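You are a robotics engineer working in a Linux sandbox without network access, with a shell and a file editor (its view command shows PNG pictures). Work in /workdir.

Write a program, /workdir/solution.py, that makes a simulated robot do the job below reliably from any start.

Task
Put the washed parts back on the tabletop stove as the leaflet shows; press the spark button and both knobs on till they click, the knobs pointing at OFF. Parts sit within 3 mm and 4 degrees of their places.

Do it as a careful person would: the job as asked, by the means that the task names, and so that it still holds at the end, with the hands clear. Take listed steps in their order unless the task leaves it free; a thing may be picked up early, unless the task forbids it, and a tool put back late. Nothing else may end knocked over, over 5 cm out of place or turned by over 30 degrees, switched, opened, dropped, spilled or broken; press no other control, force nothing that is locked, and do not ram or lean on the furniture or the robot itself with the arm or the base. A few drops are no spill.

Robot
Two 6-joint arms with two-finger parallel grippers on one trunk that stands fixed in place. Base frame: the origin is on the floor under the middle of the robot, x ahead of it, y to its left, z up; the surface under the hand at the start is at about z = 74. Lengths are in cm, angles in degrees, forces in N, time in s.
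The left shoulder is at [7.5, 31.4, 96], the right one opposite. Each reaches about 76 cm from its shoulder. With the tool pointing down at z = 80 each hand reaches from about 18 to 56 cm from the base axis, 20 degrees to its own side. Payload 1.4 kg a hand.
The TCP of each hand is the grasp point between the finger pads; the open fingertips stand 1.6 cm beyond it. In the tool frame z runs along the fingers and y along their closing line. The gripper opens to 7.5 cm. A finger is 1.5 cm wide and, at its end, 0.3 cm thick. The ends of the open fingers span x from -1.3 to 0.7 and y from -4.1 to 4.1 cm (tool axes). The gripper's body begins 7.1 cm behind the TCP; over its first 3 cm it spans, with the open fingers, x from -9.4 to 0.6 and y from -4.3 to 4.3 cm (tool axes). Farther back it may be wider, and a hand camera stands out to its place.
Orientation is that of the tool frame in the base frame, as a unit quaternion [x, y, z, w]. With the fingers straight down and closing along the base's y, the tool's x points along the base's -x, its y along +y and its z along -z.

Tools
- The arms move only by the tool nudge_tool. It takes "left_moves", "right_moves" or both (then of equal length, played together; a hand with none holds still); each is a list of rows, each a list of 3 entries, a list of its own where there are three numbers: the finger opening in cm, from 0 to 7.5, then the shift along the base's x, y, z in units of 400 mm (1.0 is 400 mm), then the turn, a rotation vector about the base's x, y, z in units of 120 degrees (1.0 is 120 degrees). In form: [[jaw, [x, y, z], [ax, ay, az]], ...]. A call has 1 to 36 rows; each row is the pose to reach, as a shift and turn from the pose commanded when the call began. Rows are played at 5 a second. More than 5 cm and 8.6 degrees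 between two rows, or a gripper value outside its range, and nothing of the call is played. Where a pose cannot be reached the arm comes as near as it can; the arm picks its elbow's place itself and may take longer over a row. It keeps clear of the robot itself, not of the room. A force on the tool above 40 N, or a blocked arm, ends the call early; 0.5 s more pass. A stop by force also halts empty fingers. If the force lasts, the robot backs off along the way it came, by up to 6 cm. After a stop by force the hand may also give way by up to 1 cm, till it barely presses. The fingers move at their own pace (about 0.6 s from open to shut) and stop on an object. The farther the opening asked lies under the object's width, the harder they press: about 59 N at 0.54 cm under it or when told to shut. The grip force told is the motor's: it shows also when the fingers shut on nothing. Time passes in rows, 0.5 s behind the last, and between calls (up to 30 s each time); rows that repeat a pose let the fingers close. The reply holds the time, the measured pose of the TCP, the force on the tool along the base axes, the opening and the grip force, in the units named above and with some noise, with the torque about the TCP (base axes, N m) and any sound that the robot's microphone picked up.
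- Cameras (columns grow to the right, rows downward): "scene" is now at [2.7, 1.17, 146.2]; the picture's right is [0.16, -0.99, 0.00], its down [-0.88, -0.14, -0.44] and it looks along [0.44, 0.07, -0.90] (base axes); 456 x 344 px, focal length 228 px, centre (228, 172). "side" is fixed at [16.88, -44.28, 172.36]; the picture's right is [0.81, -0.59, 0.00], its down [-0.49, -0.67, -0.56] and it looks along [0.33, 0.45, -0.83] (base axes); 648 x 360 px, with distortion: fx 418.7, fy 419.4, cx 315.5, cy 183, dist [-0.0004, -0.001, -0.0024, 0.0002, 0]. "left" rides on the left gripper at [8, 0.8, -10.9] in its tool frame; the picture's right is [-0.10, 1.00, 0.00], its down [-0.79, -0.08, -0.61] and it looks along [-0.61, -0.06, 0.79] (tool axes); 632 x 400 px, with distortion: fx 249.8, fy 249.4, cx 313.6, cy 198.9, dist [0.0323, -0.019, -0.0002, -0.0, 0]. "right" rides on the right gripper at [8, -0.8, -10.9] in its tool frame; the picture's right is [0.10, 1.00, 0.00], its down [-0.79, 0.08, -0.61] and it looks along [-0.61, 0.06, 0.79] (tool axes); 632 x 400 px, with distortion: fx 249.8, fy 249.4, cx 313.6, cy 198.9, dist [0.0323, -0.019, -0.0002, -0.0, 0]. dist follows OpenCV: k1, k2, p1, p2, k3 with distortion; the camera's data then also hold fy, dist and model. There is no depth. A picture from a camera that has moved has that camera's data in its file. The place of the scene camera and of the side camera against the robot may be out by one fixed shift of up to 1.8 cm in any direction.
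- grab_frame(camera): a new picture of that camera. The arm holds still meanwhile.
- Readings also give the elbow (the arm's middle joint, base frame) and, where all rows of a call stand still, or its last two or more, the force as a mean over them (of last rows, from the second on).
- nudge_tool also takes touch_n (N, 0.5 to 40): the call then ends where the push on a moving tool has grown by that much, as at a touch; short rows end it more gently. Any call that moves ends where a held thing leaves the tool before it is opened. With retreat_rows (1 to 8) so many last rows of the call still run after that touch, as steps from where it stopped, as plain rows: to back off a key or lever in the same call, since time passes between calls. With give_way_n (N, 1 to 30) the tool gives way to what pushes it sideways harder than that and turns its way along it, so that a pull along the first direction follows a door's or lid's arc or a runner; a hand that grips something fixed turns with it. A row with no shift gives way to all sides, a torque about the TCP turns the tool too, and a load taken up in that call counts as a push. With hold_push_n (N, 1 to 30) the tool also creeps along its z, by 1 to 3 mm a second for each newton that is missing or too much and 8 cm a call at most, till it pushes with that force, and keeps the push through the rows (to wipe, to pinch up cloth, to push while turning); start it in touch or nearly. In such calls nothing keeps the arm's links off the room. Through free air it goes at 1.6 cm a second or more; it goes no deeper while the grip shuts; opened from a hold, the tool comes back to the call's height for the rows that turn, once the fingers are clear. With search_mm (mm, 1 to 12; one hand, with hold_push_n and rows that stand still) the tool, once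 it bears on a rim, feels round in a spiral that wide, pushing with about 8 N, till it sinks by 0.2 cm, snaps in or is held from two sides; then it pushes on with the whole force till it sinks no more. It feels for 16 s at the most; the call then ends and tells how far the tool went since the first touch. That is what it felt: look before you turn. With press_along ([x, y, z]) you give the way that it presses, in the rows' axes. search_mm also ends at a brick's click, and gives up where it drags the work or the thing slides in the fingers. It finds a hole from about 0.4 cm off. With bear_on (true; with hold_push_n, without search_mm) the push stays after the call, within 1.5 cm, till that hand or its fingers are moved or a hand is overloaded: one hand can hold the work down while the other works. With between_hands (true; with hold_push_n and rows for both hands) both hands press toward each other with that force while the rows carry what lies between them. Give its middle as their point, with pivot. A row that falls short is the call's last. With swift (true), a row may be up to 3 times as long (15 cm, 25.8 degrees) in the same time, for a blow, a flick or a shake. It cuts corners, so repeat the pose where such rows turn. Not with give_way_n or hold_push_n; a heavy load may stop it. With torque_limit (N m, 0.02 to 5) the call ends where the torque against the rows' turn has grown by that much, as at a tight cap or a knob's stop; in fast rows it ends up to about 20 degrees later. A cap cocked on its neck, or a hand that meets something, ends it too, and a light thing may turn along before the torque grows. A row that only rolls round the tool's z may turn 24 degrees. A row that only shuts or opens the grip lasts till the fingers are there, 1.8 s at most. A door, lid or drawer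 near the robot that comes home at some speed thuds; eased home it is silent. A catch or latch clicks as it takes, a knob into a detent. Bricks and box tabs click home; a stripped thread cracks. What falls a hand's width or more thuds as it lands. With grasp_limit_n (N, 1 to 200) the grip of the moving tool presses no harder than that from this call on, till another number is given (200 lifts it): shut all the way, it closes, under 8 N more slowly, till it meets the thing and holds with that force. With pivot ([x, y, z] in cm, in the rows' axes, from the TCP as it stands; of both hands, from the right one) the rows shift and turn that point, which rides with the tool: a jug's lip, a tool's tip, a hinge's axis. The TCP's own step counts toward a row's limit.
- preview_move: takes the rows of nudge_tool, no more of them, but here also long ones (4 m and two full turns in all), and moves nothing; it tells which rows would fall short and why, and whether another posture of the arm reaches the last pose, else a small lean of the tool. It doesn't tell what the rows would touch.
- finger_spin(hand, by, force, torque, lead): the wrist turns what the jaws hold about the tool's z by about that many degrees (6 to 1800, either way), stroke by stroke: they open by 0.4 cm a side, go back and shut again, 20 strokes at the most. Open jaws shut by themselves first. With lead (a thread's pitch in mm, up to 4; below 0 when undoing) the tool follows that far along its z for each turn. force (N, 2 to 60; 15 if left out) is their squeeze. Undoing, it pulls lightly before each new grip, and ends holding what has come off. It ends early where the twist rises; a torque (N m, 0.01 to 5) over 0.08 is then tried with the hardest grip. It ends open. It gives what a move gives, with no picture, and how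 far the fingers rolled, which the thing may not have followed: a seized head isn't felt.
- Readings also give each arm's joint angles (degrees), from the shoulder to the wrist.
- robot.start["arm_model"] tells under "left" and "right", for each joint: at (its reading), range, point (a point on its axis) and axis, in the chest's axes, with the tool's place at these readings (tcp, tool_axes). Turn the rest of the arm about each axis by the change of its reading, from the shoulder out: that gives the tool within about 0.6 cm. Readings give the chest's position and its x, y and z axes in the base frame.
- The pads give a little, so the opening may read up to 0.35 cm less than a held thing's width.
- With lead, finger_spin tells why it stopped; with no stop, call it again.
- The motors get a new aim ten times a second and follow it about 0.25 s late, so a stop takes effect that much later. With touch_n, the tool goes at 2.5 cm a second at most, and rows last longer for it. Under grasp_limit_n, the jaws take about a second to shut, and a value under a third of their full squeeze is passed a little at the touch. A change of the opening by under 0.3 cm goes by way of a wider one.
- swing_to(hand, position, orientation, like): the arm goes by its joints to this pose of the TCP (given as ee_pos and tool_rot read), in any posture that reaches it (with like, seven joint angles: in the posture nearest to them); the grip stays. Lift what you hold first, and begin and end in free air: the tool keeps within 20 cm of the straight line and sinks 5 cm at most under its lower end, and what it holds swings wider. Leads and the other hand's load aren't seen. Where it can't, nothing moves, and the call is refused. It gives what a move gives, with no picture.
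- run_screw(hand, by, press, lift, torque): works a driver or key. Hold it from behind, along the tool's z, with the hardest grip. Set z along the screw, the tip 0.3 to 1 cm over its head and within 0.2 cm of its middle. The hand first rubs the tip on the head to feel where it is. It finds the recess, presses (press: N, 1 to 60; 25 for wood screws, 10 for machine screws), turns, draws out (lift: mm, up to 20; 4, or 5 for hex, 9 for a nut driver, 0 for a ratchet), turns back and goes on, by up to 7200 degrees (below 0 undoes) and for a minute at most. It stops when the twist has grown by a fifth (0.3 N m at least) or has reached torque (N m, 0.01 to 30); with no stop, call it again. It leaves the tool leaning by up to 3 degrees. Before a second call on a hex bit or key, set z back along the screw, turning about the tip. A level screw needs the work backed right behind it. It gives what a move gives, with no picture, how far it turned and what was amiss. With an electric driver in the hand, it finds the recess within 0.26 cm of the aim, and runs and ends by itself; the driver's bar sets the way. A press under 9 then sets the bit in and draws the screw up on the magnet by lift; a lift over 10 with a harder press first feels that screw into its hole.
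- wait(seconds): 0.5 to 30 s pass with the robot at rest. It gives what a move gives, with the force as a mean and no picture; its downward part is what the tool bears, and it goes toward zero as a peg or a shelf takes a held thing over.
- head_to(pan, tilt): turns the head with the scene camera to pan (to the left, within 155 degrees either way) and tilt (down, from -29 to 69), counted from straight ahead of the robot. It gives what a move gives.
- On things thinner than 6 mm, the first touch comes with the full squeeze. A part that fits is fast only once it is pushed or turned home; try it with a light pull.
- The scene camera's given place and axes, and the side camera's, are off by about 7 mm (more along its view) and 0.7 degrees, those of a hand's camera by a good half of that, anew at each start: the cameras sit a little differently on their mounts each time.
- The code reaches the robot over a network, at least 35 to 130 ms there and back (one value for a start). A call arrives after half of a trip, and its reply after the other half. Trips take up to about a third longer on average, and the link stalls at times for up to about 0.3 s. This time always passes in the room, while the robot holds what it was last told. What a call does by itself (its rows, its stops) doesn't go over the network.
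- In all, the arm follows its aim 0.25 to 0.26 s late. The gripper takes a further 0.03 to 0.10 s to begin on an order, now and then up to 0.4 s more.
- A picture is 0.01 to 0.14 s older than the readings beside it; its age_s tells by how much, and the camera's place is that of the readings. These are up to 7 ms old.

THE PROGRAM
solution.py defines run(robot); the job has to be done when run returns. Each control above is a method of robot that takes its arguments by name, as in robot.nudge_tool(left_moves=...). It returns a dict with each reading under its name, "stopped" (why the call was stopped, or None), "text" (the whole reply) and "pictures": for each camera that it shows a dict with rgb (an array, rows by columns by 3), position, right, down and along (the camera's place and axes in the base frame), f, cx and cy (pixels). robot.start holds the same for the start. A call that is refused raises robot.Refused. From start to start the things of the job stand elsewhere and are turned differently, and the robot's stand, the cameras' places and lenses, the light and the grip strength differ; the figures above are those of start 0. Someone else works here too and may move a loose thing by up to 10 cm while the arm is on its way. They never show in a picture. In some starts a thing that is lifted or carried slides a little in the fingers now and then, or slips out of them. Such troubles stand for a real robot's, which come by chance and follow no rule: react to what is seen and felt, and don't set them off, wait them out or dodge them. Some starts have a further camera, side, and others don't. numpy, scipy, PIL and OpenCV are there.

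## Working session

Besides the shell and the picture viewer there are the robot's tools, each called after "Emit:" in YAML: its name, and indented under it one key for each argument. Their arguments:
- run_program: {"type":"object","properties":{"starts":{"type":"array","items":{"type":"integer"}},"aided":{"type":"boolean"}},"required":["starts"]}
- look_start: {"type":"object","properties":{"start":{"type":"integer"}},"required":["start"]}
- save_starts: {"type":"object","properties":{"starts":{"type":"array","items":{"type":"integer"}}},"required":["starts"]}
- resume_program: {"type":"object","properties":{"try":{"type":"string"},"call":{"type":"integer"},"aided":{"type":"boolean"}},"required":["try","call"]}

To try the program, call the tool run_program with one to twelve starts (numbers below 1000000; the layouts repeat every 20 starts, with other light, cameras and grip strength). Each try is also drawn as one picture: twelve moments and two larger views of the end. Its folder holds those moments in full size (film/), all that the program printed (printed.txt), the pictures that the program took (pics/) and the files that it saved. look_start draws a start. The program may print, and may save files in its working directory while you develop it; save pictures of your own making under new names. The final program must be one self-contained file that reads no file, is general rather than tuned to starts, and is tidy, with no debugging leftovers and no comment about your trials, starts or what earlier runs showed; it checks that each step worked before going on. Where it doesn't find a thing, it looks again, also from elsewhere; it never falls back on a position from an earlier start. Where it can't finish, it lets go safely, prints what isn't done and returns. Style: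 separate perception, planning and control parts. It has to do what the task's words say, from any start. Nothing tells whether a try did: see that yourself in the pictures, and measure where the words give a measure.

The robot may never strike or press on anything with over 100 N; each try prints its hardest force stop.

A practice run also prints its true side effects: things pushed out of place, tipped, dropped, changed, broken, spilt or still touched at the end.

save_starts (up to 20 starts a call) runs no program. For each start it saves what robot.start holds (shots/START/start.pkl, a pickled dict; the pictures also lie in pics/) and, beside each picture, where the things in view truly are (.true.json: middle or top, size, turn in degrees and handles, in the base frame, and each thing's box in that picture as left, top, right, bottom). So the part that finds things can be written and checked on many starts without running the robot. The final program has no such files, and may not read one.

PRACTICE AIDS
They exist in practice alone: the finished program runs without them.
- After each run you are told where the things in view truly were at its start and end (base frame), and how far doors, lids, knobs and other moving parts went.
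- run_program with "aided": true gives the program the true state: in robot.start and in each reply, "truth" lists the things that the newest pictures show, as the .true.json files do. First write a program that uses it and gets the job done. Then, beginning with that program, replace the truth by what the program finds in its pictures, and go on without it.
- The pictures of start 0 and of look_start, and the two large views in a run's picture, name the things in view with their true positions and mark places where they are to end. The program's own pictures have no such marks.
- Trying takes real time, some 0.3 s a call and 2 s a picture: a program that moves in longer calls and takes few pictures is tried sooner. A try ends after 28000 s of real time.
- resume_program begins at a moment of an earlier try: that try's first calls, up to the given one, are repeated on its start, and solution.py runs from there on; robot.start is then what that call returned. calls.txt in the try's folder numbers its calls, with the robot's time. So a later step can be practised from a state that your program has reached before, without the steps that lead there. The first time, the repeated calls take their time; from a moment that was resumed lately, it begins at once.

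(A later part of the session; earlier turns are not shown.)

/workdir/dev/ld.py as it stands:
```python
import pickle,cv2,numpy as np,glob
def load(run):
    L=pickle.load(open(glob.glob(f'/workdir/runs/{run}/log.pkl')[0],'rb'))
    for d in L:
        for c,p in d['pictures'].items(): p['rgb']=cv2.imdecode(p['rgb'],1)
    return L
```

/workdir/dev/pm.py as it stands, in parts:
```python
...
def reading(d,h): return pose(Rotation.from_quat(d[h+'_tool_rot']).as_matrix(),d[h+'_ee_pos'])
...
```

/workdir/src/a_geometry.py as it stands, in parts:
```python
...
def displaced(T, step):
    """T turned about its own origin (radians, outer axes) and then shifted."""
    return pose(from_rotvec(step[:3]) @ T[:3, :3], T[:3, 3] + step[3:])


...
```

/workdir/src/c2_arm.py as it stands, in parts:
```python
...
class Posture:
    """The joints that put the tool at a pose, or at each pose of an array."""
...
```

```bash
cd /workdir && cat > dev/f1.py <<'EOF'
exec(open('/workdir/dev/ba.py').read()); exec(open('/workdir/dev/pm.py').read())
for run in('003_start2','003_start7','002_start0','004_start14'):
    L=load(run)
    for h in HANDS:
        if run=='004_start14' and h=='right': continue
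        C=reading(L[0],h); D=[]; prevq=Posture(h,C).joints; prevc=prevq
        for d in L[1:]:
            kw=d['kw']
            if kw.get('h')!=h: continue
            if 'out of reach' in d['text']: break
            C0=C; C=displaced(C,np.r_[np.radians(kw['rv']),kw['dp']])
            Cm=displaced(C0,np.r_[np.radians(kw['rv']),kw['dp']]*.85)
            qc=Posture(h,C).joints; q=Posture(h,reading(d,h)).joints
            D.append((qc-q,qc-Posture(h,Cm).joints,C[:3,3]-reading(d,h)[:3,3],q))
        lag,dq,dp,q=(np.array(x) for x in zip(*D))
        print(run,h,len(lag),'cart lag mean',dp.mean(0),'sd',dp.std(0))
        for j in range(6):
            m=np.abs(dq[:,j])>.3
            A=np.c_[np.sign(dq[m,j]),np.ones(m.sum()),dq[m,j]]; x=np.linalg.lstsq(A,lag[m,j],rcond=None)[0]
            print('   j',j,'fric,off,vel',x,'res',(lag[m,j]-A@x).std().round(3))
EOF
python3 dev/f1.py
```

```text
003_start2 left 44 cart lag mean [-0.023 -0.01   0.   ] sd [0.081 0.065 0.105]
   j 0 fric,off,vel [0.01  0.008 0.008] res 0.083
   j 1 fric,off,vel [-0.081  0.08   0.067] res 0.326
   j 2 fric,off,vel [-0.154 -0.188  0.051] res 0.464
   j 3 fric,off,vel [ 0.176  0.184 -0.047] res 0.414
   j 4 fric,off,vel [ 0.135 -0.051 -0.008] res 0.135
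   j 5 fric,off,vel [ 0.102 -0.002  0.005] res 0.128
003_start2 right 44 cart lag mean [-0.007  0.003 -0.001] sd [0.046 0.05  0.092]
   j 0 fric,off,vel [ 0.041 -0.033 -0.003] res 0.068
   j 1 fric,off,vel [ 0.198 -0.032  0.004] res 0.194
   j 2 fric,off,vel [0.016 0.027 0.037] res 0.376
   j 3 fric,off,vel [0.079 0.005 0.018] res 0.279
   j 4 fric,off,vel [-0.002  0.08   0.068] res 0.149
   j 5 fric,off,vel [ 0.071 -0.007  0.01 ] res 0.133
003_start7 left 44 cart lag mean [0.031 0.035 0.001] sd [0.05  0.046 0.059]
   j 0 fric,off,vel [-0.046  0.051  0.021] res 0.102
   j 1 fric,off,vel [0.078 0.012 0.017] res 0.144
   j 2 fric,off,vel [ 0.139 -0.075 -0.011] res 0.191
   j 3 fric,off,vel [0.082 0.004 0.006] res 0.178
   j 4 fric,off,vel [ 0.138 -0.032 -0.041] res 0.128
   j 5 fric,off,vel [0.129 0.01  0.002] res 0.139
003_start7 right 44 cart lag mean [ 0.009  0.027 -0.012] sd [0.073 0.061 0.081]
   j 0 fric,off,vel [ 0.031  0.026 -0.011] res 0.072
   j 1 fric,off,vel [ 0.051 -0.028  0.02 ] res 0.241
   j 2 fric,off,vel [0.065 0.081 0.001] res 0.417
   j 3 fric,off,vel [ 0.171 -0.048 -0.024] res 0.293
   j 4 fric,off,vel [0.128 0.045 0.024] res 0.124
   j 5 fric,off,vel [ 0.141 -0.01   0.005] res 0.162
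002_start0 left 18 cart lag mean [-0.006  0.018 -0.014] sd [0.11  0.102 0.119]
   j 0 fric,off,vel [0.073 0.115 0.005] res 0.115
   j 1 fric,off,vel [-0.242 -0.004  0.128] res 0.261
   j 2 fric,off,vel [-0.785  0.045  0.193] res 0.488
   j 3 fric,off,vel [ 0.579  0.072 -0.099] res 0.404
   j 4 fric,off,vel [-0.008 -0.097  0.075] res 0.226
   j 5 fric,off,vel [0.174 0.032 0.032] res 0.138
002_start0 right 13 cart lag mean [0.136 0.045 0.082] sd [0.14  0.079 0.286]
   j 0 fric,off,vel [ 0.038 -0.003 -0.009] res 0.068
   j 1 fric,off,vel [ 0.045  0.395 -0.041] res 0.239
   j 2 fric,off,vel [-0.099 -0.545  0.024] res 0.453
   j 3 fric,off,vel [-0.311  0.053  0.143] res 0.58
   j 4 fric,off,vel [ 0.019 -0.023  0.358] res 0.0
   j 5 fric,off,vel [0.1   0.078 0.046] res 0.13
004_start14 left 38 cart lag mean [ 0.03  -0.031 -0.011] sd [0.061 0.054 0.062]
   j 0 fric,off,vel [ 0.059 -0.067 -0.011] res 0.107
   j 1 fric,off,vel [0.056 0.099 0.016] res 0.196
   j 2 fric,off,vel [ 0.021 -0.132  0.007] res 0.317
   j 3 fric,off,vel [-0.022  0.029  0.02 ] res 0.263
   j 4 fric,off,vel [ 0.158 -0.048 -0.002] res 0.121
   j 5 fric,off,vel [0.104 0.02  0.005] res 0.192
```

```bash
cd /workdir && ls -la . src dev && cat src/a_geometry.py src/b_shapes.py
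```

```text
.:
total 44
drwxr-xr-x  9 agent agent 4096 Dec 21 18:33 .
drwxr-xr-x 22 root  root  4096 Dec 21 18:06 ..
drwxr-xr-x  2 agent agent 4096 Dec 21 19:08 dev
drwxr-xr-x  2 agent agent 4096 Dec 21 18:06 pics
drwxr-xr-x  6 agent agent 4096 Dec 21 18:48 runs
drwxr-xr-x 22 agent agent 4096 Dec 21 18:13 shots
-rw-r--r--  1 agent agent 6225 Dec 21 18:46 solution.py
drwxr-xr-x  2 agent agent 4096 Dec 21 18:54 src
drwxr-xr-x  3 agent agent 4096 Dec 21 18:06 start0
drwxr-xr-x  2 agent agent 4096 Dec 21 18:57 v

dev:
total 1024764
drwxr-xr-x 2 agent agent      4096 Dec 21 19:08 .
drwxr-xr-x 9 agent agent      4096 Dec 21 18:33 ..
-rw-r--r-- 1 agent agent       606 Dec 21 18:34 FP.pkl
-rw-r--r-- 1 agent agent       606 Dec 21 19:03 FP2.pkl
-rw-r--r-- 1 agent agent      4172 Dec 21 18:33 ba.py
-rw-r--r-- 1 agent agent      2503 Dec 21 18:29 ba0.py
-rw-r--r-- 1 agent agent      3275 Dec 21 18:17 base.py
-rw-r--r-- 1 agent agent       472 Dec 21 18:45 crop.py
-rw-r--r-- 1 agent agent      1713 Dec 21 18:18 e1.py
-rw-r--r-- 1 agent agent      1631 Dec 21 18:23 e2.py
-rw-r--r-- 1 agent agent      2950 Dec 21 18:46 e3.py
-rw-r--r-- 1 agent agent      2323 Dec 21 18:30 f0.py
-rw-r--r-- 1 agent agent      1110 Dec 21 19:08 f1.py
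-rw-r--r-- 1 agent agent      2437 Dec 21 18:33 g1.py
-rw-r--r-- 1 agent agent      1463 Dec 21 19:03 g2.py
-rw-r--r-- 1 agent agent      1032 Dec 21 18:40 k1.py
-rw-r--r-- 1 agent agent      2300 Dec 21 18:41 k2.py
-rw-r--r-- 1 agent agent    717072 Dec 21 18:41 kobs.pkl
-rw-r--r-- 1 agent agent       230 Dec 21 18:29 ld.py
-rw-r--r-- 1 agent agent      1080 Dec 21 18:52 m1.py
-rw-r--r-- 1 agent agent       945 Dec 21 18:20 mont.py
-rw-r--r-- 1 agent agent      1587 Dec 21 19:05 p1.py
-rw-r--r-- 1 agent agent      2392 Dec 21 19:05 p2.py
-rw-r--r-- 1 agent agent      4283 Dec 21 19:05 pm.py
-rw-r--r-- 1 agent agent      1783 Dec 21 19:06 pm_10.pkl
-rw-r--r-- 1 agent agent  65939492 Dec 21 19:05 pviews.pkl
-rw-r--r-- 1 agent agent      3683 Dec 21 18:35 s1.py
-rw-r--r-- 1 agent agent       692 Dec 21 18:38 s2.py
-rw-r--r-- 1 agent agent      1518 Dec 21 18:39 s3.py
-rw-r--r-- 1 agent agent       495 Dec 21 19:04 s4.py
-rw-r--r-- 1 agent agent 427174353 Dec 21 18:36 sobs.pkl
-rw-r--r-- 1 agent agent 280735312 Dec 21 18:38 sobs2.pkl
-rw-r--r-- 1 agent agent 274633014 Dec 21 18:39 sobs3.pkl
-rw-r--r-- 1 agent agent      1206 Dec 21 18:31 t1.py
-rw-r--r-- 1 agent agent       747 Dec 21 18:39 t2.py
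-rw-r--r-- 1 agent agent       529 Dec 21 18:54 t3.py
-rw-r--r-- 1 agent agent       736 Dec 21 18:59 t4.py

src:
total 52
drwxr-xr-x 2 agent agent  4096 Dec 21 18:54 .
drwxr-xr-x 9 agent agent  4096 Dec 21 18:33 ..
-rw-r--r-- 1 agent agent  2572 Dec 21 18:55 a_geometry.py
-rw-r--r-- 1 agent agent  8330 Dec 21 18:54 b_shapes.py
-rw-r--r-- 1 agent agent  5904 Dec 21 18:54 c2_arm.py
-rw-r--r-- 1 agent agent  2016 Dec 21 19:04 c_models.py
-rw-r--r-- 1 agent agent 13458 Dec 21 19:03 d_vision.py
"""Reassemble the tabletop stove in the order of its leaflet.

Lengths are in cm, angles in degrees unless a name says otherwise. A pose is a 4 x 4 matrix.
"""
from dataclasses import dataclass
from functools import cached_property, lru_cache

import cv2
import numpy as np
from scipy.spatial import ConvexHull
from scipy.spatial.transform import Rotation

# ======================================================================================
# Geometry
# ======================================================================================

UP = np.array([0.0, 0.0, 1.0])


def pose(rotation=None, position=(0.0, 0.0, 0.0)):
    T = np.eye(4)
    if rotation is not None:
        T[:3, :3] = rotation
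    T[:3, 3] = position
    return T


def turn(axis, degrees):
    """Rotation matrix about x (0), y (1) or z (2)."""
    c, s = np.cos(np.radians(degrees)), np.sin(np.radians(degrees))
    i, j = (axis + 1) % 3, (axis + 2) % 3
    R = np.eye(3)
    R[i, i], R[i, j], R[j, i], R[j, j] = c, -s, s, c
    return R


def upright(x, y, z, yaw=0.0):
    return pose(turn(2, yaw), (x, y, z))


def shifted(T, offset):
    return pose(T[:3, :3], T[:3, 3] + offset)


def inverse(T):
    return pose(T[:3, :3].T, -T[:3, :3].T @ T[:3, 3])


def carry(T, points):
    return np.asarray(points, float) @ T[:3, :3].T + T[:3, 3]


def from_rotvec(radians):
    return cv2.Rodrigues(np.asarray(radians, float))[0]


def to_rotvec(R):
    return Rotation.from_matrix(R).as_rotvec()


def displaced(T, step):
    """T turned about its own origin (radians, outer axes) and then shifted."""
    return pose(from_rotvec(step[:3]) @ T[:3, :3], T[:3, 3] + step[3:])


def displacement(T, origin):
    """The step that takes `origin` to T; the inverse of displaced()."""
    return np.r_[to_rotvec(T[:3, :3] @ origin[:3, :3].T), T[:3, 3] - origin[:3, 3]]


def unit(v):
    return v / np.maximum(np.linalg.norm(v, axis=-1, keepdims=True), 1e-9)


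def dot(a, b):
    return (a * b).sum(-1)


def wrap(degrees, period=360.0):
    return (degrees + period / 2) % period - period / 2


def yaw_of(T):
    return np.degrees(np.arctan2(T[1, 0] - T[0, 1], T[0, 0] + T[1, 1]))


def lean_of(T):
    return np.degrees(np.arccos(np.clip(T[2, 2], -1, 1)))


def gap_between(a, b):
    """Horizontal distance between the origins of two poses."""
    return float(np.hypot(*(a[:2, 3] - b[:2, 3])))


def spread(turn_deg, shift_cm):
    """Standard deviations of a pose: about x, y, z, then along x, y, z."""
    return np.r_[np.radians(np.broadcast_to(turn_deg, 3)), np.broadcast_to(shift_cm, 3)]


# ======================================================================================
# Shapes: solids with the edges that a camera sees on them
# ======================================================================================

class Drum:
    """An upright cylinder, with a bore or without."""

    def __init__(self, radius, z0, z1, bore=0.0, at=(0.0, 0.0)):
        self.radius, self.z0, self.z1, self.bore, self.at = radius, z0, z1, bore, np.array(at)

    def blocks(self, points, eye):
        """For each point, whether the solid stands between it and the eye."""
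        ray = eye - points
        rise = np.where(np.abs(ray[:, 2]) < 1e-9, 1e-9, ray[:, 2])
        ta, tb = (self.z0 - points[:, 2]) / rise, (self.z1 - points[:, 2]) / rise
        t0, t1 = np.maximum(np.minimum(ta, tb), 0), np.minimum(np.maximum(ta, tb), 1)
        start, flat = points[:, :2] - self.at, ray[:, :2]
        nearest = np.clip(-(start * flat).sum(1) / np.maximum((flat * flat).sum(1), 1e-9), t0, t1)
        r0, r1, least = (np.hypot(*(start + t[:, None] * flat).T) for t in (t0, t1, nearest))
        return (t0 < t1) & (least < self.radius) & (np.maximum(r0, r1) > self.bore)

    def distance(self, points):
        """Signed distance of points from the solid."""
        r = np.hypot(*(points[:, :2] - self.at).T)
        across = np.maximum(r - self.radius, self.bore - r) if self.bore else r - self.radius
        along = np.maximum(self.z0 - points[:, 2], points[:, 2] - self.z1)
        return np.maximum(across, along)


class Block:
    """The convex hull of some corners."""

    def __init__(self, corners, grow=0.0):
        self.planes = np.unique(ConvexHull(corners).equations.round(6), axis=0) - [0, 0, 0, grow]

    def blocks(self, points, eye):
        a = points @ self.planes[:, :3].T + self.planes[:, 3]
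        b = self.planes[:, :3] @ eye + self.planes[:, 3]
        t = a / np.where(np.abs(a - b) < 1e-9, 1e-9, a - b)
        enter = np.where(a > 0, np.where(b > 0, 2.0, t), 0.0).max(1)
        leave = np.where((a <= 0) & (b > 0), t, 1.0).min(1)
        return enter < leave

    def distance(self, points):
        return (points @ self.planes[:, :3].T + self.planes[:, 3]).max(1)


class Shape:
    """Sample points on the edges of a body, and the solids that hide things behind it.

    An edge lies between two faces and may be rounded. `tone` says how the body compares with
    its background along its outline: darker (-1), lighter (1) or either (0).
    """

    SKIN = 0.03

    def __init__(self, tone=0, spacing=0.25):
        self.tone, self.spacing = tone, spacing
        self.solids, self.marks = [], []
        self.edges = np.zeros((0, 18))

    def _add(self, centre, tangent, face0, face1, rounding, length, side=0, weight=1.0, tone=None,
             crease=1.0):
        n = len(centre)
        vectors = [np.broadcast_to(v, (n, 3)) for v in (centre, tangent, face0, face1)]
        numbers = [rounding, side, weight, self.tone if tone is None else tone, length / n, crease]
        self.edges = np.vstack([self.edges, np.hstack(vectors + [np.tile(numbers, (n, 1))])])
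        return self

    def rim(self, radius, z, facing0, facing1, at, **look):
        """A circular edge; its faces look outward (0), up (90), inward (180) or down (-90)."""
        n = int(np.clip(2 * np.pi * radius / self.spacing, 16, 96))
        a = np.linspace(0, 2 * np.pi, n, endpoint=False) + 0.01
        out = np.c_[np.cos(a), np.sin(a), np.zeros(n)]
        f0, f1 = (np.cos(f) * out + np.sin(f) * UP for f in np.radians([facing0, facing1]))
        return self._add(radius * out + [*at, z], np.cross(UP, out), f0, f1, 0.0, 2 * np.pi * radius, **look)

    def line(self, start, end, face0, face1, rounding=0.0, spacing=None, **look):
        start, end, f0, f1 = (np.array(v, float) for v in (start, end, face0, face1))
        length = np.linalg.norm(end - start)
        n = int(max(2, length / (spacing or self.spacing)))
        centre = start + np.outer((np.arange(n) + 0.5) / n, end - start)
        f0, f1 = unit(f0), unit(f1)
        return self._add(centre - rounding * (f0 + f1) / (1 + f0 @ f1), unit(end - start), f0, f1,
                         rounding, length, **look)

    def flanks(self, radius, z0, z1, at, **look):
        """The two outlines of a cylinder's wall."""
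        n = int(max(2, (z1 - z0) / self.spacing))
        axis = np.array([[*at, z] for z in z0 + (z1 - z0) * (np.arange(n) + 0.5) / n])
        for side in (-1, 1):
            self._add(axis, UP, UP, UP, radius, z1 - z0, side, **look)
        return self

    def lathe(self, profile, at=(0.0, 0.0), **look):
        """A turned body. Its section runs anticlockwise through (radius, z, weight as a crease)."""
        r, z, crease = np.array(profile, float).T
        r_next, z_next = np.roll(r, -1), np.roll(z, -1)
        facing = np.degrees(np.arctan2(r - r_next, z_next - z))
        for i in np.flatnonzero(r):
            self.rim(r[i], z[i], facing[i - 1], facing[i], at, crease=crease[i], **look)
            if abs(facing[i]) < 12 and z_next[i] - z[i] > 0.4:
                self.flanks((r[i] + r_next[i]) / 2, z[i], z_next[i], at, **look)
        levels = np.unique(z)
        for z0, z1 in zip(levels, levels[1:]):
            outer, inner = (np.flatnonzero((a <= z0) & (b >= z1))[0] for a, b in ((z, z_next), (z_next, z)))
            radius = np.interp([z0, z1], [z[outer], z_next[outer]], [r[outer], r_next[outer]]).min()
            bore = np.interp([z0, z1], [z_next[inner], z[inner]], [r_next[inner], r[inner]]).max()
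            if radius - bore > 2 * self.SKIN:
                self.solids.append(Drum(radius - self.SKIN, z0 + self.SKIN, z1 - self.SKIN,
                                        bore and bore + self.SKIN, at))
        return self

    def prism(self, outline, thickness, frame, rounding=0.0, **look):
        """A convex outline (x, z; anticlockwise) drawn out along y, then placed by `frame`."""
        outline = np.array(outline, float)
        along = np.roll(outline, -1, 0) - outline
        faces = np.c_[along[:, 1], np.zeros(len(outline)), -along[:, 0]] @ frame[:3, :3].T
        sides = [carry(frame, np.insert(outline, 1, s * thickness / 2, 1)) for s in (-1, 1)]
        for i in range(len(outline)):
            self.line(sides[0][i], sides[1][i], faces[i - 1], faces[i], rounding, **look)
            for s, corners in zip((-1, 1), sides):
                self.line(corners[i - 1], corners[i], faces[i - 1], s * frame[:3, 1], rounding,
                          **look)
        self.solids.append(Block(np.vstack(sides), -self.SKIN - 0.35 * rounding))
        return self

    def blocks(self, points, eye):
        hidden = np.zeros(len(points), bool)
        for solid in self.solids:
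            hidden |= solid.blocks(points, eye)
        return hidden

    def distance(self, points):
        return np.min([solid.distance(points) for solid in self.solids], 0)

    def facing(self, eye):
        """The edges that face an eye at this place in the shape's frame."""
        e = self.edges
        centre, tangent, face0, face1 = e[:, 0:3], e[:, 3:6], e[:, 6:9], e[:, 9:12]
        rounding, side, weight, tone, length, crease = e[:, 12:].T
        sight = unit(eye - centre)
        seen0, seen1 = (face0 * sight).sum(1) > 0, (face1 * sight).sum(1) > 0
        outline = (seen0 != seen1) | (side != 0)
        middle, grazing = unit(face0 + face1), unit(np.cross(tangent, sight))
        grazing *= np.where(side != 0, side, np.sign((grazing * middle).sum(1)))[:, None]
        points = centre + rounding[:, None] * np.where(outline[:, None], grazing, middle)
        weight = weight * np.where(outline, 1.0, crease)
        keep = np.flatnonzero((outline | (seen0 & seen1)) & (weight > 0))
        keep = keep[~self.blocks(points[keep], eye)]
        return Edges(points[keep], tangent[keep], grazing[keep], weight[keep],
                     (tone * outline)[keep], length[keep], keep)


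@dataclass
class Edges:
    """Edge points of one shape as seen from one place, in the shape's frame."""
    points: np.ndarray
    tangent: np.ndarray
    outward: np.ndarray
    weight: np.ndarray
    tone: np.ndarray
    length: np.ndarray
    index: np.ndarray

    def only(self, keep):
        return Edges(*(values[keep] for values in vars(self).values()))
```

```bash
cd /workdir && cat src/c_models.py src/c2_arm.py src/d_vision.py
```

```text
# ======================================================================================
# Models of the gripper, the stove and its parts
# ======================================================================================

def gripper_shape(hand, opening):
    """The fingers' outline and the solids of the whole gripper, in the tool's frame."""
    shape = Shape(tone=-1, spacing=0.3)
    plate_side = 1 if hand == 'left' else -1
    for side in (1, -1):
        def at(*corners):
            return np.array(corners) * [1, side, 1] + [0, side * opening / 2, 0]

        tip, knee, root, pad, heel, back, top = at(
            (0.615, 0.293, 1.6), (0.652, 0.753, -1.143), (0.65, 2.13, -4.4), (0.615, 0.0, 1.6),
            (-0.478, 0.0, 1.63), (-1.763, 0.0, 0.218), (-4.975, 0.215, -3.372))
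        inner, front = [0, -side, 0], [1, 0, 0]
        shape.line(tip, knee, front, [-1, side, 0]).line(knee, root, front, [-1, side, 0])
        shape.line(pad, tip, front, UP, spacing=0.1).line(pad, heel, inner, UP, spacing=0.2)
        shape.line(heel, back, inner, [-1, 0, 1]).line(back, top, inner, [-1, 0, 1])
        waist = [(0.64, 0.0, -1.13), (0.64, 0.75, -1.13), (-2.93, 0.08, -1.13), (-2.93, 0.75, -1.13)]
        end = [(0.61, 0.0, 1.6), (0.61, 0.28, 1.6), (-0.47, 0.0, 1.62), (-0.47, 0.28, 1.62),
               (-1.73, 0.0, 0.19), (-1.73, 0.5, 0.19)]
        base = [(0.66, 2.55, -5.3), (0.66, 2.6, -7.2), (0.66, 0.1, -7.2), (-8.4, 0.45, -7.2),
                (-8.4, 2.6, -7.2), (-6.7, 2.55, -5.3)]
        shape.solids += [Block(at(*end, *waist), 0.08), Block(at(*waist, *base), 0.12)]
        if side == plate_side:
            shape.solids.append(Block(at(*box((-9.4, 0.7), (-3.4, 2.8), (-8.4, -6.2)))))
    shape.solids.append(Block(box((-9.4, 0.7), (-4.5, 4.5), (-18.0, -7.0))))
    return shape


def box(xs, ys, zs):
    return [(x, y, z) for x in xs for y in ys for z in zs]


def finger_outline(hand, opening):
    shape = gripper_shape(hand, opening)
    shape.solids = []
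    return shape


# ======================================================================================
# Model of an arm: its kinematics, and how far the hand truly is from its readings
# ======================================================================================

HANDS = ('left', 'right')
SHOULDER = {'left': np.array([6.0, 30.0, 96.0]), 'right': np.array([6.0, -30.0, 96.0])}
UPPER_ARM, FOREARM, FOREARM_BEND = 26.4, np.hypot(6.0, 24.5), np.arctan2(6.0, 24.5)
WRIST = np.array([-4.4, 0.0, -16.63])    # in the tool's frame
JOINT_RANGE = np.array([[-148, 148], [-88, 118], [2, 175], [-88, 88], [2, 178], [-118, 118]])
CAMERA_MOUNT = {
    'left': pose(from_rotvec(np.radians([-28.46, -31.37, 91.76])), (8.0, 0.78, -11.06)),
    'right': pose(from_rotvec(np.radians([-30.57, -27.73, 81.07])), (8.05, -0.8, -10.81)),
}


def pointing(yaw, tilt=0.0):
    """Tool rotation: fingers down, camera behind them as seen along yaw, leaning on by tilt."""
    return turn(2, yaw) @ turn(1, 180.0 - tilt)


class Posture:
    """The joints that put the tool at a pose, or at each pose of an array."""

    def __init__(self, hand, T):
        x, z = T[..., :3, 0], T[..., :3, 2]
        wrist = T[..., :3, :3] @ WRIST + T[..., :3, 3]
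        away = wrist - SHOULDER[hand]
        out = unit(away * [1, 1, 0])
        across = np.cross(UP, out)
        link = unit(z - dot(z, across)[..., None] * across)
        bend_axis = np.cross(across, link) * -1
        shoulder, knuckle = SHOULDER[hand] + 2.0 * out, wrist - 7.4 * link
        far, high = dot(knuckle - shoulder, out), (knuckle - shoulder)[..., 2]
        span = np.hypot(far, high)
        fold = np.arccos(np.clip((span ** 2 - UPPER_ARM ** 2 - FOREARM ** 2) / (2 * UPPER_ARM * FOREARM), -1, 1))
        lift = np.arctan2(far, high) - np.arctan2(FOREARM * np.sin(fold), UPPER_ARM + FOREARM * np.cos(fold))
        pitch = np.arctan2(dot(link, out), link[..., 2]) % (2 * np.pi)
        elbow = shoulder + UPPER_ARM * (np.sin(lift)[..., None] * out + np.cos(lift)[..., None] * UP)
        self.out = out
        self.joints = np.degrees(np.stack([
            np.arctan2(out[..., 1], out[..., 0]), lift, fold + FOREARM_BEND,
            pitch - lift - fold - FOREARM_BEND, np.arccos(-dot(z, across)),
            np.arctan2(dot(x, np.cross(bend_axis, z)), -dot(x, bend_axis))], -1))
        self.slack = UPPER_ARM + FOREARM - span
        self.leeway = np.minimum(self.joints - JOINT_RANGE[:, 0], JOINT_RANGE[:, 1] - self.joints).min(-1)
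        self.hinges = [(SHOULDER[hand], UP), (shoulder, across), (elbow, across), (knuckle, across),
                       (wrist, bend_axis), (wrist, z)]

    def possible(self, leeway=1.5, slack=0.1):
        return (self.leeway > leeway) & (self.slack > slack)


class ArmError:
    """A Kalman filter on what parts the true pose of a hand from its reading.

    Its state holds, six numbers each: the joints' zero errors, the place of the arm, the place
    of the tool on the wrist, the joints' play, their sag, and a rest that fades as the hand moves.
    """

    REST = spread(0.12, 0.06)

    def __init__(self, hand):
        self.hand = hand
        self.state = np.r_[np.zeros(6), 0, -0.01, 0, 0, 0, 0, 0, 0.003, 0, 0.04, 0, -0.2,
                           -0.085, -0.025, 0, 0, -0.05, -0.01, 0, 0, 0, 0.06, 0.05, 0.07, np.zeros(6)]
        self.covariance = np.diag(np.r_[
            1.0, 1.0, 1.0, 3.0, 3.0, 3.0, spread((0.3, 0.2, 1.0), (1.0, 1.0, 0.4)), spread(0.15, 0.07),
            [0.03] * 6, 0, 0.005, 0.005, 0.04, 0.04, 0.04, self.REST] ** 2)
        self.play = np.zeros(6)
        self.reading = None

    def follow(self, reading):
        """Take note of the hand's newest reading."""
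        if self.reading is not None:
            before, now = (Posture(self.hand, T).joints for T in (self.reading, reading))
            self.play = np.clip(self.play + (now - before) / 0.15, -1, 1)
            step = displacement(reading, self.reading)
            self.unsettle(np.linalg.norm(step[3:]) / 25 + np.linalg.norm(step[:3]))
        self.reading = reading

    def unsettle(self, amount):
        keep = np.r_[np.ones(30), np.full(6, np.exp(-amount))]
        self.state = self.state * keep
        self.covariance = self.covariance * np.outer(keep, keep)
        self.covariance[30:, 30:] += np.diag((1 - keep[30:] ** 2) * self.REST ** 2)

    def design(self, T):
        """How each number of the state displaces a hand that reads T."""
        tcp, hinges = T[:3, 3], Posture(self.hand, T).hinges
        joints = np.radians([np.r_[axis, np.cross(axis, tcp - point)] for point, axis in hinges]).T
        weight_at = 0.6 * hinges[-1][0] + 0.4 * tcp
        moments = [np.cross(UP, weight_at - point) @ axis for point, axis in hinges]
        base = np.eye(6)
        base[3:, :3] = np.cross(np.eye(3), tcp - [40, 5, 80]).T
        return np.hstack([joints, base, np.kron(np.eye(2), T[:3, :3]), joints * self.play,
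                          joints * moments, np.eye(6)])

    def true_pose(self):
        return displaced(self.reading, self.design(self.reading) @ self.state)

    def uncertainty(self):
        design = self.design(self.reading)
        return design @ self.covariance @ design.T

    def reading_for(self, T):
        reading = T
        for _ in range(3):
            reading = displaced(T, -self.design(reading) @ self.state)
        return reading

    def learn(self, found, information):
        """Take in a fit of the true pose that had true_pose() and uncertainty() as its prior."""
        design, before = self.design(self.reading), self.uncertainty()
        gain = self.covariance @ design.T @ np.linalg.inv(before)
        after = np.linalg.inv(np.linalg.inv(before) + information)
        self.state = self.state + gain @ (displacement(found, self.reading) - design @ self.state)
        self.covariance = self.covariance - gain @ (before - after) @ gain.T
# ======================================================================================
# Perception: pictures, and fitting shapes to their edges
# ======================================================================================

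class View:
    """A picture with its lens, the camera's best known pose and what hides things in it."""

    def __init__(self, picture):
        self.rgb = picture['rgb']
        self.height, self.width = self.rgb.shape[:2]
        self.focal = np.array([picture['f'], picture.get('fy', picture['f'])])
        self.centre = np.array([picture['cx'], picture['cy']])
        self.distortion = np.array(picture.get('dist', np.zeros(5)), float)
        axes = np.c_[picture['right'], picture['down'], picture['along']]
        self.stated = pose(Rotation.from_matrix(axes).as_matrix(), picture['position'])
        self.camera = self.stated
        self.screens = []    # (shape, pose in the camera's frame): the gripper

    @cached_property
    def light(self):
        """The picture in linear light, in which blur leaves an edge in its place."""
        return (255 * np.linspace(0, 1, 256) ** 2.2).astype(np.float32)[self.rgb]

    def pixels(self, points):
        """Pixels of points given in the camera's frame."""
        xy = points[..., :2] / np.maximum(points[..., 2:], 0.5)
        k1, k2, p1, p2, _ = self.distortion
        x, y = xy[..., 0], xy[..., 1]
        r2 = np.minimum(x * x + y * y, 2.6)
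        gain = 1 + r2 * (k1 + k2 * r2)
        bent = np.stack([x * gain + 2 * p1 * x * y + p2 * (r2 + 2 * x * x),
                         y * gain + 2 * p2 * x * y + p1 * (r2 + 2 * y * y)], -1)
        return bent * self.focal + self.centre

    def project(self, points):
        return self.pixels(carry(inverse(self.camera), points))

    def inside(self, pixels, border=3):
        return ((pixels > border) & (pixels < [self.width - 1 - border, self.height - 1 - border])).all(-1)

    def sample(self, pixels):
        maps = pixels.astype(np.float32).reshape(len(pixels), -1, 2)
        values = cv2.remap(self.light, maps, None, cv2.INTER_CUBIC, borderMode=cv2.BORDER_REPLICATE)
        return np.maximum(values, 0).reshape(pixels.shape[:-1] + (3,))

    def open_to(self, points, others=()):
        """Which points (camera frame) are in the picture and hidden by nothing."""
        free = self.inside(self.pixels(points)) & (points[:, 2] > 1)
        for shape, T in [*self.screens, *others]:
            if free.any():
                back = inverse(T)
                free[free] = ~shape.blocks(carry(back, points[free]), back[:3, 3])
        return free

    def edges_of(self, shape, T, others=()):
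        """Visible edges of a shape at pose T in the camera's frame."""
        edges = shape.facing(inverse(T)[:3, 3])
        return edges.only(self.open_to(carry(T, edges.points), others))

    def trace(self, edges, T):
        """Pixels of edge points, outward normals there, and pixels of edge for each point."""
        points = carry(T, edges.points)
        pixels = self.pixels(points)
        along = (self.pixels(points + 0.01 * edges.tangent @ T[:3, :3].T) - pixels) / 0.01
        out = self.pixels(points + 0.01 * edges.outward @ T[:3, :3].T) - pixels
        normal = unit(along)[:, ::-1] * [1, -1]
        normal *= np.where((normal * out).sum(1) < 0, -1, 1)[:, None]
        return pixels, normal, np.linalg.norm(along, axis=1) * edges.length

    def contrast(self, pixels, normal, tone, offsets):
        """Edge strength at evenly spaced offsets along the normals: absolute and relative."""
        step = offsets[1] - offsets[0]
        half = max(1, round(0.7 / step))
        wide = np.r_[offsets[0] + step * np.arange(-half, 0), offsets,
                     offsets[-1] + step * np.arange(1, half + 1)]
        line = pixels[:, None] + wide[:, None] * normal[:, None]
        aside = 1.2 * (normal[:, ::-1] * [1, -1])[:, None]
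        colour = (self.sample(line) + self.sample(line + aside) + self.sample(line - aside)) / 3
        change = (colour[:, 2 * half:] - colour[:, :-2 * half]) / (2 * half * step)
        grey = change.mean(2)
        strength = np.sqrt(grey ** 2 + 2 * ((change - grey[..., None]) ** 2).sum(2))
        strength *= np.where(grey * tone[:, None] > 0, 0.25, 1.0)
        return strength, strength / (2.2 * (colour[:, half:-half].mean(2) + 3.5))

    def match(self, pixels, normal, tone, reach):
        """Offset of the picture's edge from each point along its normal, and its clarity."""
        step = 0.5 if reach < 5 else 1.0
        offsets = np.arange(-reach - step, reach + 1.5 * step, step)
        strength, relative = self.contrast(pixels, normal, tone, offsets)
        before, here, after = strength[:, :-2], strength[:, 1:-1], strength[:, 2:]
        clarity = np.where((here >= before) & (here > after), clearness(relative[:, 1:-1]), 0)
        merit = clarity * here ** 0.3 * np.exp(-0.7 * (offsets[1:-1] / reach) ** 2)
        at = np.arange(len(pixels)), merit.argmax(1)
        bend = np.minimum(before[at] - 2 * here[at] + after[at], -1e-6)
        fine = np.clip(0.5 * (before[at] - after[at]) / bend, -0.5, 0.5)
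        return offsets[1:-1][at[1]] + step * fine, clarity[at]

    @cached_property
    def edge_map(self):
        """For each pixel: its edge as a doubled angle, scaled by clearness, and the grey slope."""
        smooth = cv2.GaussianBlur(self.rgb.astype(np.float32), (0, 0), 1.2)
        gx, gy = (cv2.Sobel(smooth, -1, *order) / 8 for order in ((1, 0), (0, 1)))
        grey_x, grey_y = gx.mean(2), gy.mean(2)
        gx, gy = (np.dstack([grey, 1.4 * (g - grey[..., None])]) for g, grey in ((gx, grey_x), (gy, grey_y)))
        doubled = np.dstack([dot(gx, gx) - dot(gy, gy), 2 * dot(gx, gy)])
        relative = np.linalg.norm(doubled, axis=2) ** 0.5 / (smooth.mean(2) + 30)
        return np.dstack([unit(doubled) * clearness(1.3 * relative)[..., None], grey_x, grey_y]).astype(np.float32)

    def agreement(self, pixels, normal, tone):
        """From 0 to 1: how well the picture bears out edges at these pixels (trials x points)."""
        found = cv2.remap(self.edge_map, pixels.astype(np.float32), None, cv2.INTER_NEAREST)
        nx, ny = normal.T.astype(np.float32)
        aligned = np.maximum(found[..., 0] * (nx * nx - ny * ny) + found[..., 1] * (2 * nx * ny), 0)
        return np.where((found[..., 2] * nx + found[..., 3] * ny) * tone > 0, 0.2 * aligned, aligned)

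    def find_mark(self, T, mark, others=()):
        """The middle of a printed mark (x, y, half sizes) on the plane z = 0 of frame T."""
        x, y, half_x, half_y = mark
        xs, ys = np.meshgrid(x + np.linspace(-half_x, half_x, 24), y + np.linspace(-half_y, half_y, 56),
                             indexing='ij')
        grid = carry(T, np.stack([xs, ys, np.zeros_like(xs)], -1))
        if not self.open_to(grid[[0, 12, -1]][:, [0, 14, 28, 42, -1]].reshape(-1, 3), others).all():
            return None
        patch = self.sample(self.pixels(grid))[..., 1]
        paper = np.linspace(patch[:2].mean(0), patch[-2:].mean(0), 24)
        ink = np.clip(1 - patch / (paper + 1), 0, 1)
        if ink.max() < 0.22 or ink[:, [0, -1]].max() > 0.35 * ink.max():
            return None
        ink = np.clip(ink - 0.1 * ink.max(), 0, None)
        return self.pixels((grid * ink[..., None]).sum((0, 1)) / ink.sum())


def clearness(relative):
    """From 0 for grain to 1 for a plain edge."""
    return relative ** 2 / (relative ** 2 + 0.03 ** 2)


@dataclass
class Fit:
    pose: np.ndarray          # of the shape, in the base frame
    covariance: np.ndarray    # of that pose, as for displaced()
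    information: np.ndarray   # what the picture alone tells about it
    support: float            # share of the visible edges that the picture bears out
    seen: float               # pixels of visible edge


def fit_pose(view, bodies, guess, sigma, reaches=(6, 4, 2.5, 2, 2), others=(), start=None):
    """Fit rigidly joined bodies [(shape, pose in the joint frame)] to the picture.

    `guess` is the expected pose of the joint frame, `sigma` its spread (or covariance), and
    `others` are further (shape, pose) in the base frame that may stand in the way.
    """
    prior = np.linalg.inv(sigma) if np.ndim(sigma) == 2 else np.diag(np.asarray(sigma) ** -2.0)
    to_camera = inverse(view.camera)
    screens = [(shape, to_camera @ T) for shape, T in others]
    T = guess if start is None else start
    information, support, seen = np.zeros((6, 6)), 0.0, 0.0
    for reach in reaches:
        rows = measure_edges(view, bodies, to_camera @ T, screens, reach)
        if rows is None:
            return Fit(T, np.linalg.inv(prior), np.zeros((6, 6)), 0.0, 0.0)
        points, normal, target, weight, clarity = rows
        for _ in range(3):
            world = carry(T, points)
            pixels = view.project(world)
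            miss = ((target - pixels) * normal).sum(1)
            slope = np.stack([((view.project(world + 0.01 * axis) - pixels) * normal).sum(1) / 0.01
                              for axis in np.eye(3)], 1)
            J = np.c_[np.cross(world - T[:3, 3], slope), slope]
            inlier = 1 / (1 + (miss / max(0.6, 0.35 * reach)) ** 2) ** 2
            w = weight * clarity * inlier / 0.5 ** 2
            information = J.T @ (J * w[:, None])
            T = displaced(T, np.linalg.solve(information + prior,
                                             J.T @ (w * miss) - prior @ displacement(T, guess)))
        seen = 8 * weight.sum()
        support = (weight * clarity / (1 + (miss / 1.2) ** 4)).sum() / weight.sum()
    return Fit(T, np.linalg.inv(information + prior), information, float(support), float(seen))


def measure_edges(view, bodies, T, screens, reach):
    """Where the picture shows the bodies' edges and marks; T and screens in the camera's frame."""
    placed = [(shape, T @ local) for shape, local in bodies]
    rows = []
    for i, (shape, local) in enumerate(bodies):
        others = placed[:i] + placed[i + 1:] + screens
        edges = view.edges_of(shape, placed[i][1], others)
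        if len(edges.points):
            pixels, normal, extent = view.trace(edges, placed[i][1])
            offset, clarity = view.match(pixels, normal, edges.tone, reach)
            rows.append((carry(local, edges.points), normal, pixels + offset[:, None] * normal,
                         edges.weight * np.minimum(extent / 8, 1), clarity))
        for mark in shape.marks if reach < 5 else ():
            found = view.find_mark(placed[i][1], mark, others)
            if found is not None:
                rows.append((carry(local, [[*mark[:2], 0]] * 2), np.eye(2), np.array([found] * 2),
                             np.full(2, 3.0), np.ones(2)))
    return [np.concatenate(column) for column in zip(*rows)] if rows else None




def outline_of(view, bodies, T, others, count):
    """Some visible edge points of bodies at T: in their joint frame, with normals and tones."""
    to_camera = inverse(view.camera)
    placed = [(shape, to_camera @ T @ local) for shape, local in bodies]
    screens = [(shape, to_camera @ where) for shape, where in others]
    rows = []
    for i, (shape, local) in enumerate(bodies):
        edges = view.edges_of(shape, placed[i][1], placed[:i] + placed[i + 1:] + screens)
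        _, normal, extent = view.trace(edges, placed[i][1])
        rows.append((carry(local, edges.points), normal, edges.tone, edges.weight * extent))
    points, normal, tone, weight = (np.concatenate(column) for column in zip(*rows))
    if weight.sum() < 12:
        return None
    chosen = np.searchsorted(np.cumsum(weight), (np.arange(count) + 0.5) / count * weight.sum())
    return points[chosen], normal[chosen], tone[chosen]


def search_pose(view, bodies, guess, sigma, others=(), tries=3):
    """Like fit_pose(), for a guess that may be out by many pixels."""
    covariance = sigma if np.ndim(sigma) == 2 else np.diag(np.asarray(sigma) ** 2)
    outline = outline_of(view, bodies, guess, others, 120)
    if outline is None:
        return fit_pose(view, bodies, guess, covariance, others=others)
    points, normal, tone = outline
    random = np.random.default_rng(0)
    root, to_camera = np.linalg.cholesky(covariance), inverse(view.camera)

    def rate(draws):
        steps = draws @ root.T
        turns = to_camera[:3, :3] @ Rotation.from_rotvec(steps[:, :3]).as_matrix() @ guess[:3, :3]
        seen = points @ turns.transpose(0, 2, 1) + carry(to_camera, guess[:3, 3] + steps[:, 3:])[:, None]
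        pixels = view.pixels(seen.astype(np.float32))
        return view.agreement(pixels, normal, tone).mean(1) - 0.004 * dot(draws, draws), pixels

    draws = 1.3 * random.normal(size=(3000, 6))
    for width in (0.4, 0.15):
        best = draws[np.argsort(-rate(draws)[0])[:30]]
        draws = np.vstack([best, np.repeat(best, 40, 0) + width * random.normal(size=(1200, 6))])
    merit, pixels = rate(draws)
    fits = []
    while len(fits) < tries and merit.max() > 0 and not any(fit.support > 0.85 for fit in fits):
        i = merit.argmax()
        merit[np.linalg.norm(pixels - pixels[i], axis=2).mean(1) < 3] = 0
        fits.append(fit_pose(view, bodies, guess, covariance, (6, 4, 2.5, 2, 2), others,
                             displaced(guess, root @ draws[i])))
    fits.append(fit_pose(view, bodies, guess, covariance, others=others))
    return max(fits, key=lambda fit: fit.support * min(fit.seen / 30, 1))
```

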